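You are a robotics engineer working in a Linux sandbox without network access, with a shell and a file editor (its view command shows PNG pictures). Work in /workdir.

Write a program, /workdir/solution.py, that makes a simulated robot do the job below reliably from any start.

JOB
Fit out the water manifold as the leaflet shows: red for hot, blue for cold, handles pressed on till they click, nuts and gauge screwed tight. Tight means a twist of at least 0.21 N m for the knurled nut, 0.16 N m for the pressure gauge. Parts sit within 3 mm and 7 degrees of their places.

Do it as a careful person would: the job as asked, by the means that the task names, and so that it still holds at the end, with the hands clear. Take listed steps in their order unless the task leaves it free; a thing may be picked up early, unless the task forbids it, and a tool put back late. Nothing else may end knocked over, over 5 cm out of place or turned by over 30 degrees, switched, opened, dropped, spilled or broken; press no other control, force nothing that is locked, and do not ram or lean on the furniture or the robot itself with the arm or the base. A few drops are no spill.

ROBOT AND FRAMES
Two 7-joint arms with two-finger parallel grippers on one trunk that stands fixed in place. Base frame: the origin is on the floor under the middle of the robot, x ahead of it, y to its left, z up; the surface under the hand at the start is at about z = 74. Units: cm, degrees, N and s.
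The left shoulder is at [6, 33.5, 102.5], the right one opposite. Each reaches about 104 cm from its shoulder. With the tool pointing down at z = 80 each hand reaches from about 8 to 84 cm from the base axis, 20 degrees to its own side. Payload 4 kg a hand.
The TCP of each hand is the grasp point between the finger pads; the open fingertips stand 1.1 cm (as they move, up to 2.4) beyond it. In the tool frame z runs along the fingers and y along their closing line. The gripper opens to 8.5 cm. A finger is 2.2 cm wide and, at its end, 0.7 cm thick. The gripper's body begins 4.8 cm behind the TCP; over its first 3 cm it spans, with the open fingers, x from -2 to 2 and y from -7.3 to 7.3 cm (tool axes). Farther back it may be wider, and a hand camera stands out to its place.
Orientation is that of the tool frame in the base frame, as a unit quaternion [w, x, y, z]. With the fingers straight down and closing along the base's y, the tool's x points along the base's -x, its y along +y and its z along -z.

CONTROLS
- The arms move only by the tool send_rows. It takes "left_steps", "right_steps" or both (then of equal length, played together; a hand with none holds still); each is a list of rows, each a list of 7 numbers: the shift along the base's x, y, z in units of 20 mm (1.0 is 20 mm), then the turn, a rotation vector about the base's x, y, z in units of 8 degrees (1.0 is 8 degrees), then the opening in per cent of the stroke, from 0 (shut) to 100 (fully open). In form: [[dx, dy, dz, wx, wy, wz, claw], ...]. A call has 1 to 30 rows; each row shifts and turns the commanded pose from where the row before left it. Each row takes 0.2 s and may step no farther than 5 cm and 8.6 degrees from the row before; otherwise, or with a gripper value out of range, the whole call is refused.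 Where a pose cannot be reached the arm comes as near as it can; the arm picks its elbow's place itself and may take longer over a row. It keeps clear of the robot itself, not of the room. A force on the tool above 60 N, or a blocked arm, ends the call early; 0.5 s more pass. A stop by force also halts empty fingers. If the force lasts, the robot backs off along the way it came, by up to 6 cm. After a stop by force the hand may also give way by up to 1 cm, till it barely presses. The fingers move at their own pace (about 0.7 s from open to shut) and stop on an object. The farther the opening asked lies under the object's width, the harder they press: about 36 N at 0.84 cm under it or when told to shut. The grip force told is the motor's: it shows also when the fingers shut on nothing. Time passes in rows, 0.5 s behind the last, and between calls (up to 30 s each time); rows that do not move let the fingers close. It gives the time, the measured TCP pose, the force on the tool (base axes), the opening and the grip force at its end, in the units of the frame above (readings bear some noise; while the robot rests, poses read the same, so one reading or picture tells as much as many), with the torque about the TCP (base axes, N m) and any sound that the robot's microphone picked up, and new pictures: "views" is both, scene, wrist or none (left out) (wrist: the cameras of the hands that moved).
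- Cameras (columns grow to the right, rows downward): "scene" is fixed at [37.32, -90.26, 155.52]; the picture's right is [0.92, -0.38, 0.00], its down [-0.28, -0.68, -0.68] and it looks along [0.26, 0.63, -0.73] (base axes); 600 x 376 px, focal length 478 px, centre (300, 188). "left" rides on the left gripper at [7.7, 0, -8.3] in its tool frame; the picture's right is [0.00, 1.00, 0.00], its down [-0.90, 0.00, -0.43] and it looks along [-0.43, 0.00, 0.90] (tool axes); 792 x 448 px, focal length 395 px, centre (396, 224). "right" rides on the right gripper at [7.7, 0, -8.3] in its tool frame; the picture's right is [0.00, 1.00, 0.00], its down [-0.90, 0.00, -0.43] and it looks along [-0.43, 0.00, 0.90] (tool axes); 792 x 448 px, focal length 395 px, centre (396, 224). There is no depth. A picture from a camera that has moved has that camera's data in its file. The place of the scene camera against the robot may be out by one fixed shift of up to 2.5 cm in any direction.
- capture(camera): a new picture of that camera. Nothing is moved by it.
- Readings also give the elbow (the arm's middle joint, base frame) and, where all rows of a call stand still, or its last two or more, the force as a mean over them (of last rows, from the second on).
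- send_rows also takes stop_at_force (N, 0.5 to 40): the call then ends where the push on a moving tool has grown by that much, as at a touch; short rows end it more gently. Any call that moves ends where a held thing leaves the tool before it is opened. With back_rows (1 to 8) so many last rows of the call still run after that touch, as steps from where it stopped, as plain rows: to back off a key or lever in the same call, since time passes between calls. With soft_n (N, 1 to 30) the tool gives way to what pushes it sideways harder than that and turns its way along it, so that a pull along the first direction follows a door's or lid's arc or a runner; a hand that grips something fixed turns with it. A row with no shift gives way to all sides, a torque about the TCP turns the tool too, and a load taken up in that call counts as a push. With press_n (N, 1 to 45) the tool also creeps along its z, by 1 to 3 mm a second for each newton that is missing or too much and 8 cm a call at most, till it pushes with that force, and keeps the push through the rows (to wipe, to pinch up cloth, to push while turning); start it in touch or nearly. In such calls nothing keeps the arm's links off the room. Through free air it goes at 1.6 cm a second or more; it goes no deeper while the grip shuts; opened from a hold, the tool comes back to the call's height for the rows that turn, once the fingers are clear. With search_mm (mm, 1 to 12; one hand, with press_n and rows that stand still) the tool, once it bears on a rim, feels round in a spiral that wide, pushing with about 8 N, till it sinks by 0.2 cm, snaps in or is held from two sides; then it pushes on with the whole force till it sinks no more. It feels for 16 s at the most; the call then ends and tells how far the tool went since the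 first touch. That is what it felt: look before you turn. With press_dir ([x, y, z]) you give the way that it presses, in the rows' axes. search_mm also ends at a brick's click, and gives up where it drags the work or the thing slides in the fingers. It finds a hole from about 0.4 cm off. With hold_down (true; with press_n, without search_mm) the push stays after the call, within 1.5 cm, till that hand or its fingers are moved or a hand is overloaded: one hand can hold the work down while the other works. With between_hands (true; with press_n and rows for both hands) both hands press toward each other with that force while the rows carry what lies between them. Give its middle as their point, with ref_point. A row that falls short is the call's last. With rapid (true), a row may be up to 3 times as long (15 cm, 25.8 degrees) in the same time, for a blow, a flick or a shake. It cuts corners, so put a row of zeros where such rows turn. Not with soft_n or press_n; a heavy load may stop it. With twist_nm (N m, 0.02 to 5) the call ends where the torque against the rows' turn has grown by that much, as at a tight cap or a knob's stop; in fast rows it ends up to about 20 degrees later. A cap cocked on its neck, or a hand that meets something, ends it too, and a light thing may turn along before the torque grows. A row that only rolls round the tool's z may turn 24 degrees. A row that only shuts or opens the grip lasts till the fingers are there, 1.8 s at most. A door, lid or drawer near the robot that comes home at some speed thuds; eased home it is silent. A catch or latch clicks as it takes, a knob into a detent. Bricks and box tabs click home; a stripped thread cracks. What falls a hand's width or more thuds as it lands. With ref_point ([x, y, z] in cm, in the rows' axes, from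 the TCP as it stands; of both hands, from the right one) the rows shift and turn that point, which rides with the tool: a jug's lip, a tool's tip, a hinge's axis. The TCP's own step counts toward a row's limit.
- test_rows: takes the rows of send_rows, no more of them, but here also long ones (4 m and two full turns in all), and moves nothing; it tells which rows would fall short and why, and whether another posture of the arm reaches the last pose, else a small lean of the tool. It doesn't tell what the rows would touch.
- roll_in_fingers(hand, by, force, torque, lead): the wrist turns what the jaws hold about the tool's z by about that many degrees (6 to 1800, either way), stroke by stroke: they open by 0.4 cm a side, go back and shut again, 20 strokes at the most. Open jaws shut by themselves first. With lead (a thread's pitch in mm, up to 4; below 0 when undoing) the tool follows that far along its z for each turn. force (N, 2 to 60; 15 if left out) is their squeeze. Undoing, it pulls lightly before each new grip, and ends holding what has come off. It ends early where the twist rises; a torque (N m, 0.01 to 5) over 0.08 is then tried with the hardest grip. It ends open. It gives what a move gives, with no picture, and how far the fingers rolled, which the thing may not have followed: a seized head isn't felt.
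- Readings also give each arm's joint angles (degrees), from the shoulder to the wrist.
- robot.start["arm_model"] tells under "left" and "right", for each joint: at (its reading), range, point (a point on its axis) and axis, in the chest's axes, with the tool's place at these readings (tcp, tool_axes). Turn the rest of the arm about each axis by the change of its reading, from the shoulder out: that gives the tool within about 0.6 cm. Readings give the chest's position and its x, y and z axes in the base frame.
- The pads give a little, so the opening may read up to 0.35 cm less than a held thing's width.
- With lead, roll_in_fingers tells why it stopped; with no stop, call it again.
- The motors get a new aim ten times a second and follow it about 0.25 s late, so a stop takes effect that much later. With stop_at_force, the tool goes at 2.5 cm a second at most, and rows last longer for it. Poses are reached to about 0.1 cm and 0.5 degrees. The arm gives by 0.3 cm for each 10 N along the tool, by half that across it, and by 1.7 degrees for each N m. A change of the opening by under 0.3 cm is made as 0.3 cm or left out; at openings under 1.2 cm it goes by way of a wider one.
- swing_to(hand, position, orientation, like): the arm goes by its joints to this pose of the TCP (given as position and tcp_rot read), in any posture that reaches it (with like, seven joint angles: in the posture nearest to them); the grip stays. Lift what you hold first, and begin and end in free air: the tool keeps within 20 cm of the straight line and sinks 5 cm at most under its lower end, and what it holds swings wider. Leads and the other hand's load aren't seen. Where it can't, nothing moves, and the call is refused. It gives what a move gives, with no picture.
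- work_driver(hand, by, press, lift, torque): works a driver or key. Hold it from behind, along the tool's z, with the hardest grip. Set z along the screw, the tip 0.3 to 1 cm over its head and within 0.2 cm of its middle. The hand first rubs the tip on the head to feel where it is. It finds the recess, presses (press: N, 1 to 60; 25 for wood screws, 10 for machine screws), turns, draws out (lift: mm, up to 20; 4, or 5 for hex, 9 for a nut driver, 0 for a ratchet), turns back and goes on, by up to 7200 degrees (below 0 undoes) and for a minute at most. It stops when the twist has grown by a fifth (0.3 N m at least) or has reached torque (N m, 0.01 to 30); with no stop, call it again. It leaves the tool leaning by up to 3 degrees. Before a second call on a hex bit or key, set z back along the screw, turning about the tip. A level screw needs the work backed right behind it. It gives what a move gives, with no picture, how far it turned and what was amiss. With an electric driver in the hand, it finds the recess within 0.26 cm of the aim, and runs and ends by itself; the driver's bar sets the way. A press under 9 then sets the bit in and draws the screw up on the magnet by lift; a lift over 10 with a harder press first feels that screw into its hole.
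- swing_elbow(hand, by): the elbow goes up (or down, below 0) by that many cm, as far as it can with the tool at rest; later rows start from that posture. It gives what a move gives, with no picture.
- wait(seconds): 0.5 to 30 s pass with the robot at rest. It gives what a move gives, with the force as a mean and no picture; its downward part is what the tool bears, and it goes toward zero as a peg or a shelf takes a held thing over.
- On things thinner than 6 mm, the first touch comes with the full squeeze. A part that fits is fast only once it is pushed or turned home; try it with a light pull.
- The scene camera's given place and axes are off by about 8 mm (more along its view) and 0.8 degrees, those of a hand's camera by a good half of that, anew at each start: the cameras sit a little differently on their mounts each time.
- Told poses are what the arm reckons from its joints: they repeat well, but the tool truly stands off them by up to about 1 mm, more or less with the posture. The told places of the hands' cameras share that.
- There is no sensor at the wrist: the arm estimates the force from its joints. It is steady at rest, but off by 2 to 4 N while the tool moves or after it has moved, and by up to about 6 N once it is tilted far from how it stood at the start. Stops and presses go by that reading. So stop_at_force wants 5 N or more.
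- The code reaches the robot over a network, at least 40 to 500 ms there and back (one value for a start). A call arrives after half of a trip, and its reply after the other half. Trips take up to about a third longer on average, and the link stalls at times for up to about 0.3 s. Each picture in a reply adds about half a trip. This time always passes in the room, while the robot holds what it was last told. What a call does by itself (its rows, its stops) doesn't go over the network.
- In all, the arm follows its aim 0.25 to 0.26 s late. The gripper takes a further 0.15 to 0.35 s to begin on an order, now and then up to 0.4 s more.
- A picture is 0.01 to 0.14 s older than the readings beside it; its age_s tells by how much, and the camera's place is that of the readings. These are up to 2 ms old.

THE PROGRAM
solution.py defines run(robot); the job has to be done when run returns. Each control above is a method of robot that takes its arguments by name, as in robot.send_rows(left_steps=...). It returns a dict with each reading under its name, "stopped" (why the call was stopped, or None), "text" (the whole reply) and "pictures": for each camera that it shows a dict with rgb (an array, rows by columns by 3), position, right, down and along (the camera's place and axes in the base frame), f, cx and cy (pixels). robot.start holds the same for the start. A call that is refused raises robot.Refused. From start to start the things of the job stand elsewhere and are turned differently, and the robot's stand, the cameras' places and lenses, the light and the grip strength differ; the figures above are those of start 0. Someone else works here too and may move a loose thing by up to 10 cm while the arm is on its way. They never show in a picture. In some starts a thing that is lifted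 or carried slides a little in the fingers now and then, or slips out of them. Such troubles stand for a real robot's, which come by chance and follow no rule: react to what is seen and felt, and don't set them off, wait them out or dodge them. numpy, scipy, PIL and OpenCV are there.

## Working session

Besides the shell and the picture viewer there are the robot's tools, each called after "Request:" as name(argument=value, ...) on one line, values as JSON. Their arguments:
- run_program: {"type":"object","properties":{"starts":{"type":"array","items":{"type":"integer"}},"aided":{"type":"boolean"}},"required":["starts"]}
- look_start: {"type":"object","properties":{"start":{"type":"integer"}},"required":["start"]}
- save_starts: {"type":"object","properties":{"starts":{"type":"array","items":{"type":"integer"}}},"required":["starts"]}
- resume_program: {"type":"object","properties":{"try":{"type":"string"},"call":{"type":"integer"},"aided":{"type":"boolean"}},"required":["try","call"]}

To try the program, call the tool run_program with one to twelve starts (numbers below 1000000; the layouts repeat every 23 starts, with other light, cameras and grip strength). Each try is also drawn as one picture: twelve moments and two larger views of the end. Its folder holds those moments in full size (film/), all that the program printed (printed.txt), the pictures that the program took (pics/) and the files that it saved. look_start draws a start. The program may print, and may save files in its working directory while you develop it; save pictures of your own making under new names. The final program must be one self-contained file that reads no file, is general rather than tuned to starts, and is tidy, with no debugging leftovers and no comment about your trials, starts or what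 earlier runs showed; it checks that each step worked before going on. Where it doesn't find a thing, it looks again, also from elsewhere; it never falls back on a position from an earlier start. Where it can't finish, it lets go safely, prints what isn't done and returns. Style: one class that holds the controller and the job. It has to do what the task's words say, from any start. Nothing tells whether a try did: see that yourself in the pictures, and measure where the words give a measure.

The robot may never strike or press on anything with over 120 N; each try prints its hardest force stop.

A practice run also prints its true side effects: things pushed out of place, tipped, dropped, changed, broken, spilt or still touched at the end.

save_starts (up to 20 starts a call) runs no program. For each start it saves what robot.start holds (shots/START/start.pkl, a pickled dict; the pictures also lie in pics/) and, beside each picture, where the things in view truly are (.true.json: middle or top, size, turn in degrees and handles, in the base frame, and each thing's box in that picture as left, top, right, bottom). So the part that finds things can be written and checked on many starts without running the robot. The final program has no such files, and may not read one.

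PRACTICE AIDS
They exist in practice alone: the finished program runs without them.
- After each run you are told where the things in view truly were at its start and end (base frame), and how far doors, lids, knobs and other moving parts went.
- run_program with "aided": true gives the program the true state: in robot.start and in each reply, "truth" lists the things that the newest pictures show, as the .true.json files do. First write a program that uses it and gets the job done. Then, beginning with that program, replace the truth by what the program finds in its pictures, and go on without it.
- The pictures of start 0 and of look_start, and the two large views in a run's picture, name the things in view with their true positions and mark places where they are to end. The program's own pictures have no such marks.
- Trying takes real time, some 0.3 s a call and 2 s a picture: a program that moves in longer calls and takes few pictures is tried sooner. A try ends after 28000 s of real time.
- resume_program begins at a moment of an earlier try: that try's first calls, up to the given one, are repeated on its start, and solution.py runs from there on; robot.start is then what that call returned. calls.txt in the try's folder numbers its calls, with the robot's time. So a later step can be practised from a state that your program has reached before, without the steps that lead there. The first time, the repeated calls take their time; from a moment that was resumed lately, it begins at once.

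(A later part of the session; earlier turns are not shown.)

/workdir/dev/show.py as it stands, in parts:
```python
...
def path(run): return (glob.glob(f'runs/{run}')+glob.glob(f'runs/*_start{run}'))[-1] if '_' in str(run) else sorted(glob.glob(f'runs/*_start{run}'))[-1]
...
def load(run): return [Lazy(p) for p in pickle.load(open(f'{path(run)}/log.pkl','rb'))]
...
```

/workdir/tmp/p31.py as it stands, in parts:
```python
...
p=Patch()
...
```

View /workdir/dev/look042_2.png

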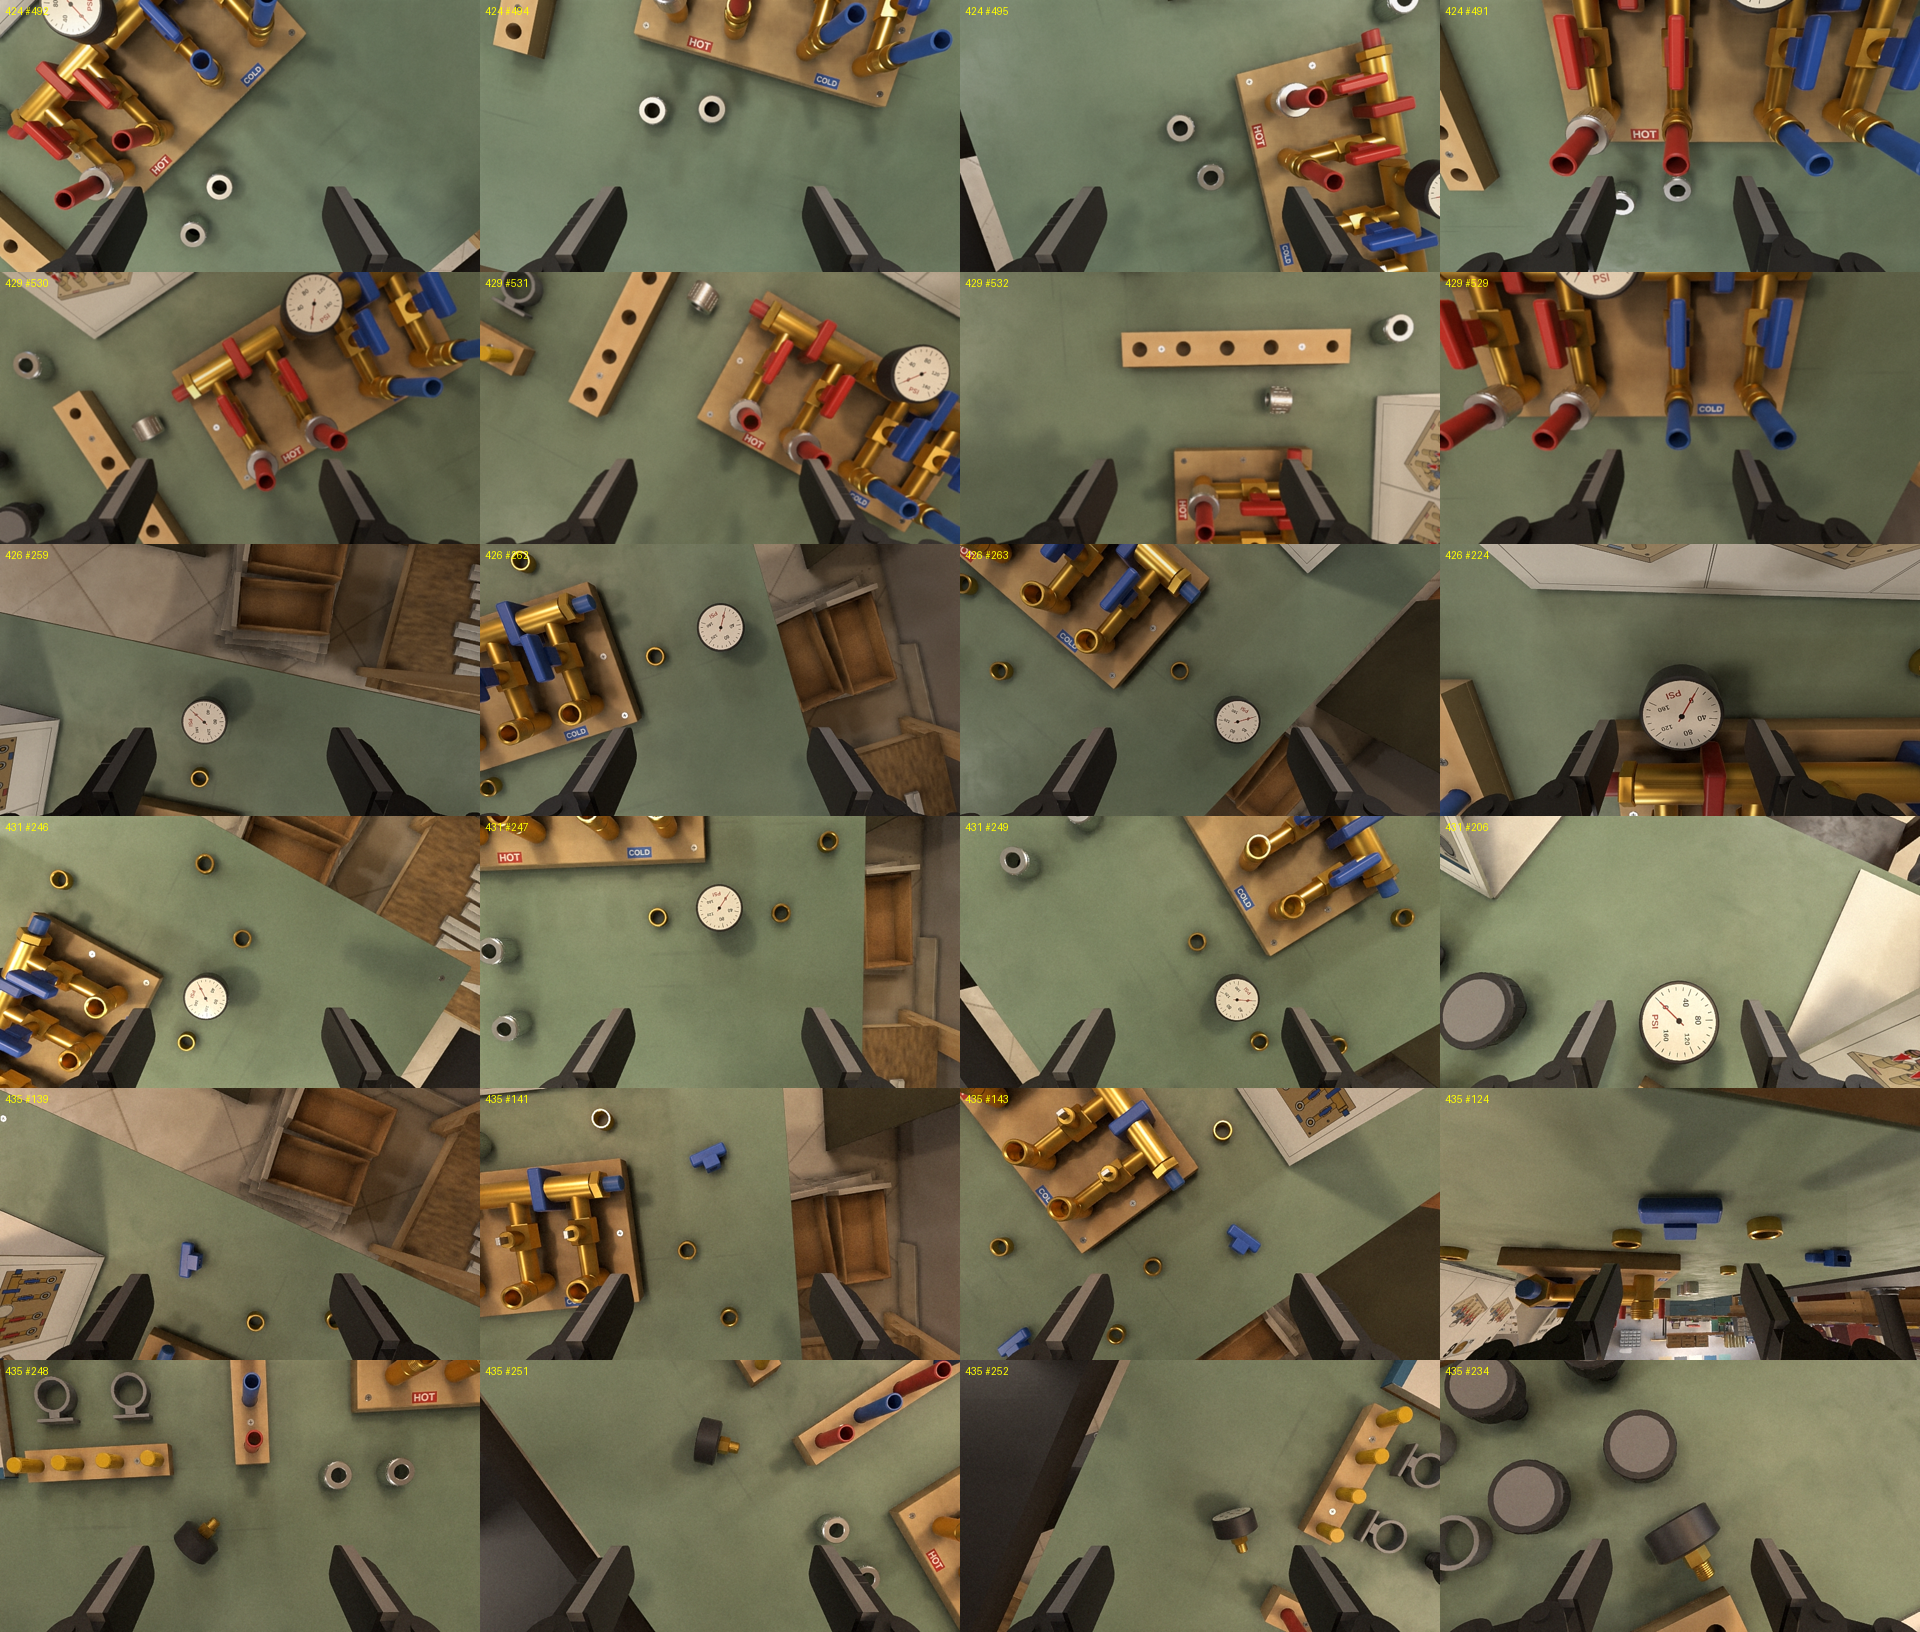

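```bash
cd /workdir; python3 - <<'E'
import glob, json, os, cv2
import numpy as np
from scipy.optimize import least_squares
# dial height from its apparent size, in the close-up taken right after the gauge is tightened
for d in sorted(glob.glob('runs/042_start*')):
    out=[]
    for f in sorted(glob.glob(d+'/pics/*_right.json')):
        n=int(os.path.basename(f).split('_')[0]); j=json.load(open(f))
        if n<150 or not (98.1<j['position'][2]<99.0) or abs(j['along'][2]+0.9)>0.02: continue
        im=cv2.imread(glob.glob(f[:-5]+'.*g')[0])
        hsv=cv2.cvtColor(im,cv2.COLOR_BGR2HSV)
        cx,cy=int(j['cx']),int(j['cy'])+20
        patch=hsv[cy-30:cy+30,cx-30:cx+30].reshape(-1,3)
        s0,v0=np.median(patch[:,1]),np.median(patch[:,2])
        if s0>90 or v0<110: continue
        m=((hsv[...,2]>0.62*v0)&(hsv[...,1]<s0+45)).astype(np.uint8)
        cs,_=cv2.findContours(m,cv2.RETR_EXTERNAL,cv2.CHAIN_APPROX_NONE)
        cs=[c for c in cs if cv2.pointPolygonTest(cv2.convexHull(c),(cx,cy),False)>0 and 6000<cv2.contourArea(cv2.convexHull(c))<16000]
        if not cs: continue
        h=cv2.convexHull(cs[0])[:,0].astype(float)
        rays=np.array(j['along'])+np.outer((h[:,0]-j['cx'])/j['f'],j['right'])+np.outer((h[:,1]-j['cy'])/j['f'],j['down'])
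        q=rays[:,:2]/-rays[:,2:]
        r=least_squares(lambda p:np.linalg.norm(q-p[:2],axis=1)-p[2],[*q.mean(0),0.15],loss='soft_l1',f_scale=0.002).x
        out.append((n,round(j['position'][2]-2.25/r[2]-2.3,2)))
    print(d[-3:],out)
E
cmp solution.py runs/042_start435/solution.py && echo "solution.py is the version tried"
```

```text
424 [(293, np.float64(82.2))]
425 [(306, np.float64(82.1))]
426 [(328, np.float64(81.84))]
427 [(312, np.float64(81.83))]
428 [(307, np.float64(82.01))]
429 [(271, np.float64(81.49))]
430 [(306, np.float64(82.27))]
431 [(317, np.float64(81.85))]
432 [(296, np.float64(81.59))]
433 [(263, np.float64(81.45))]
434 [(297, np.float64(82.01))]
435 [(329, np.float64(82.2))]
solution.py is the version tried
```

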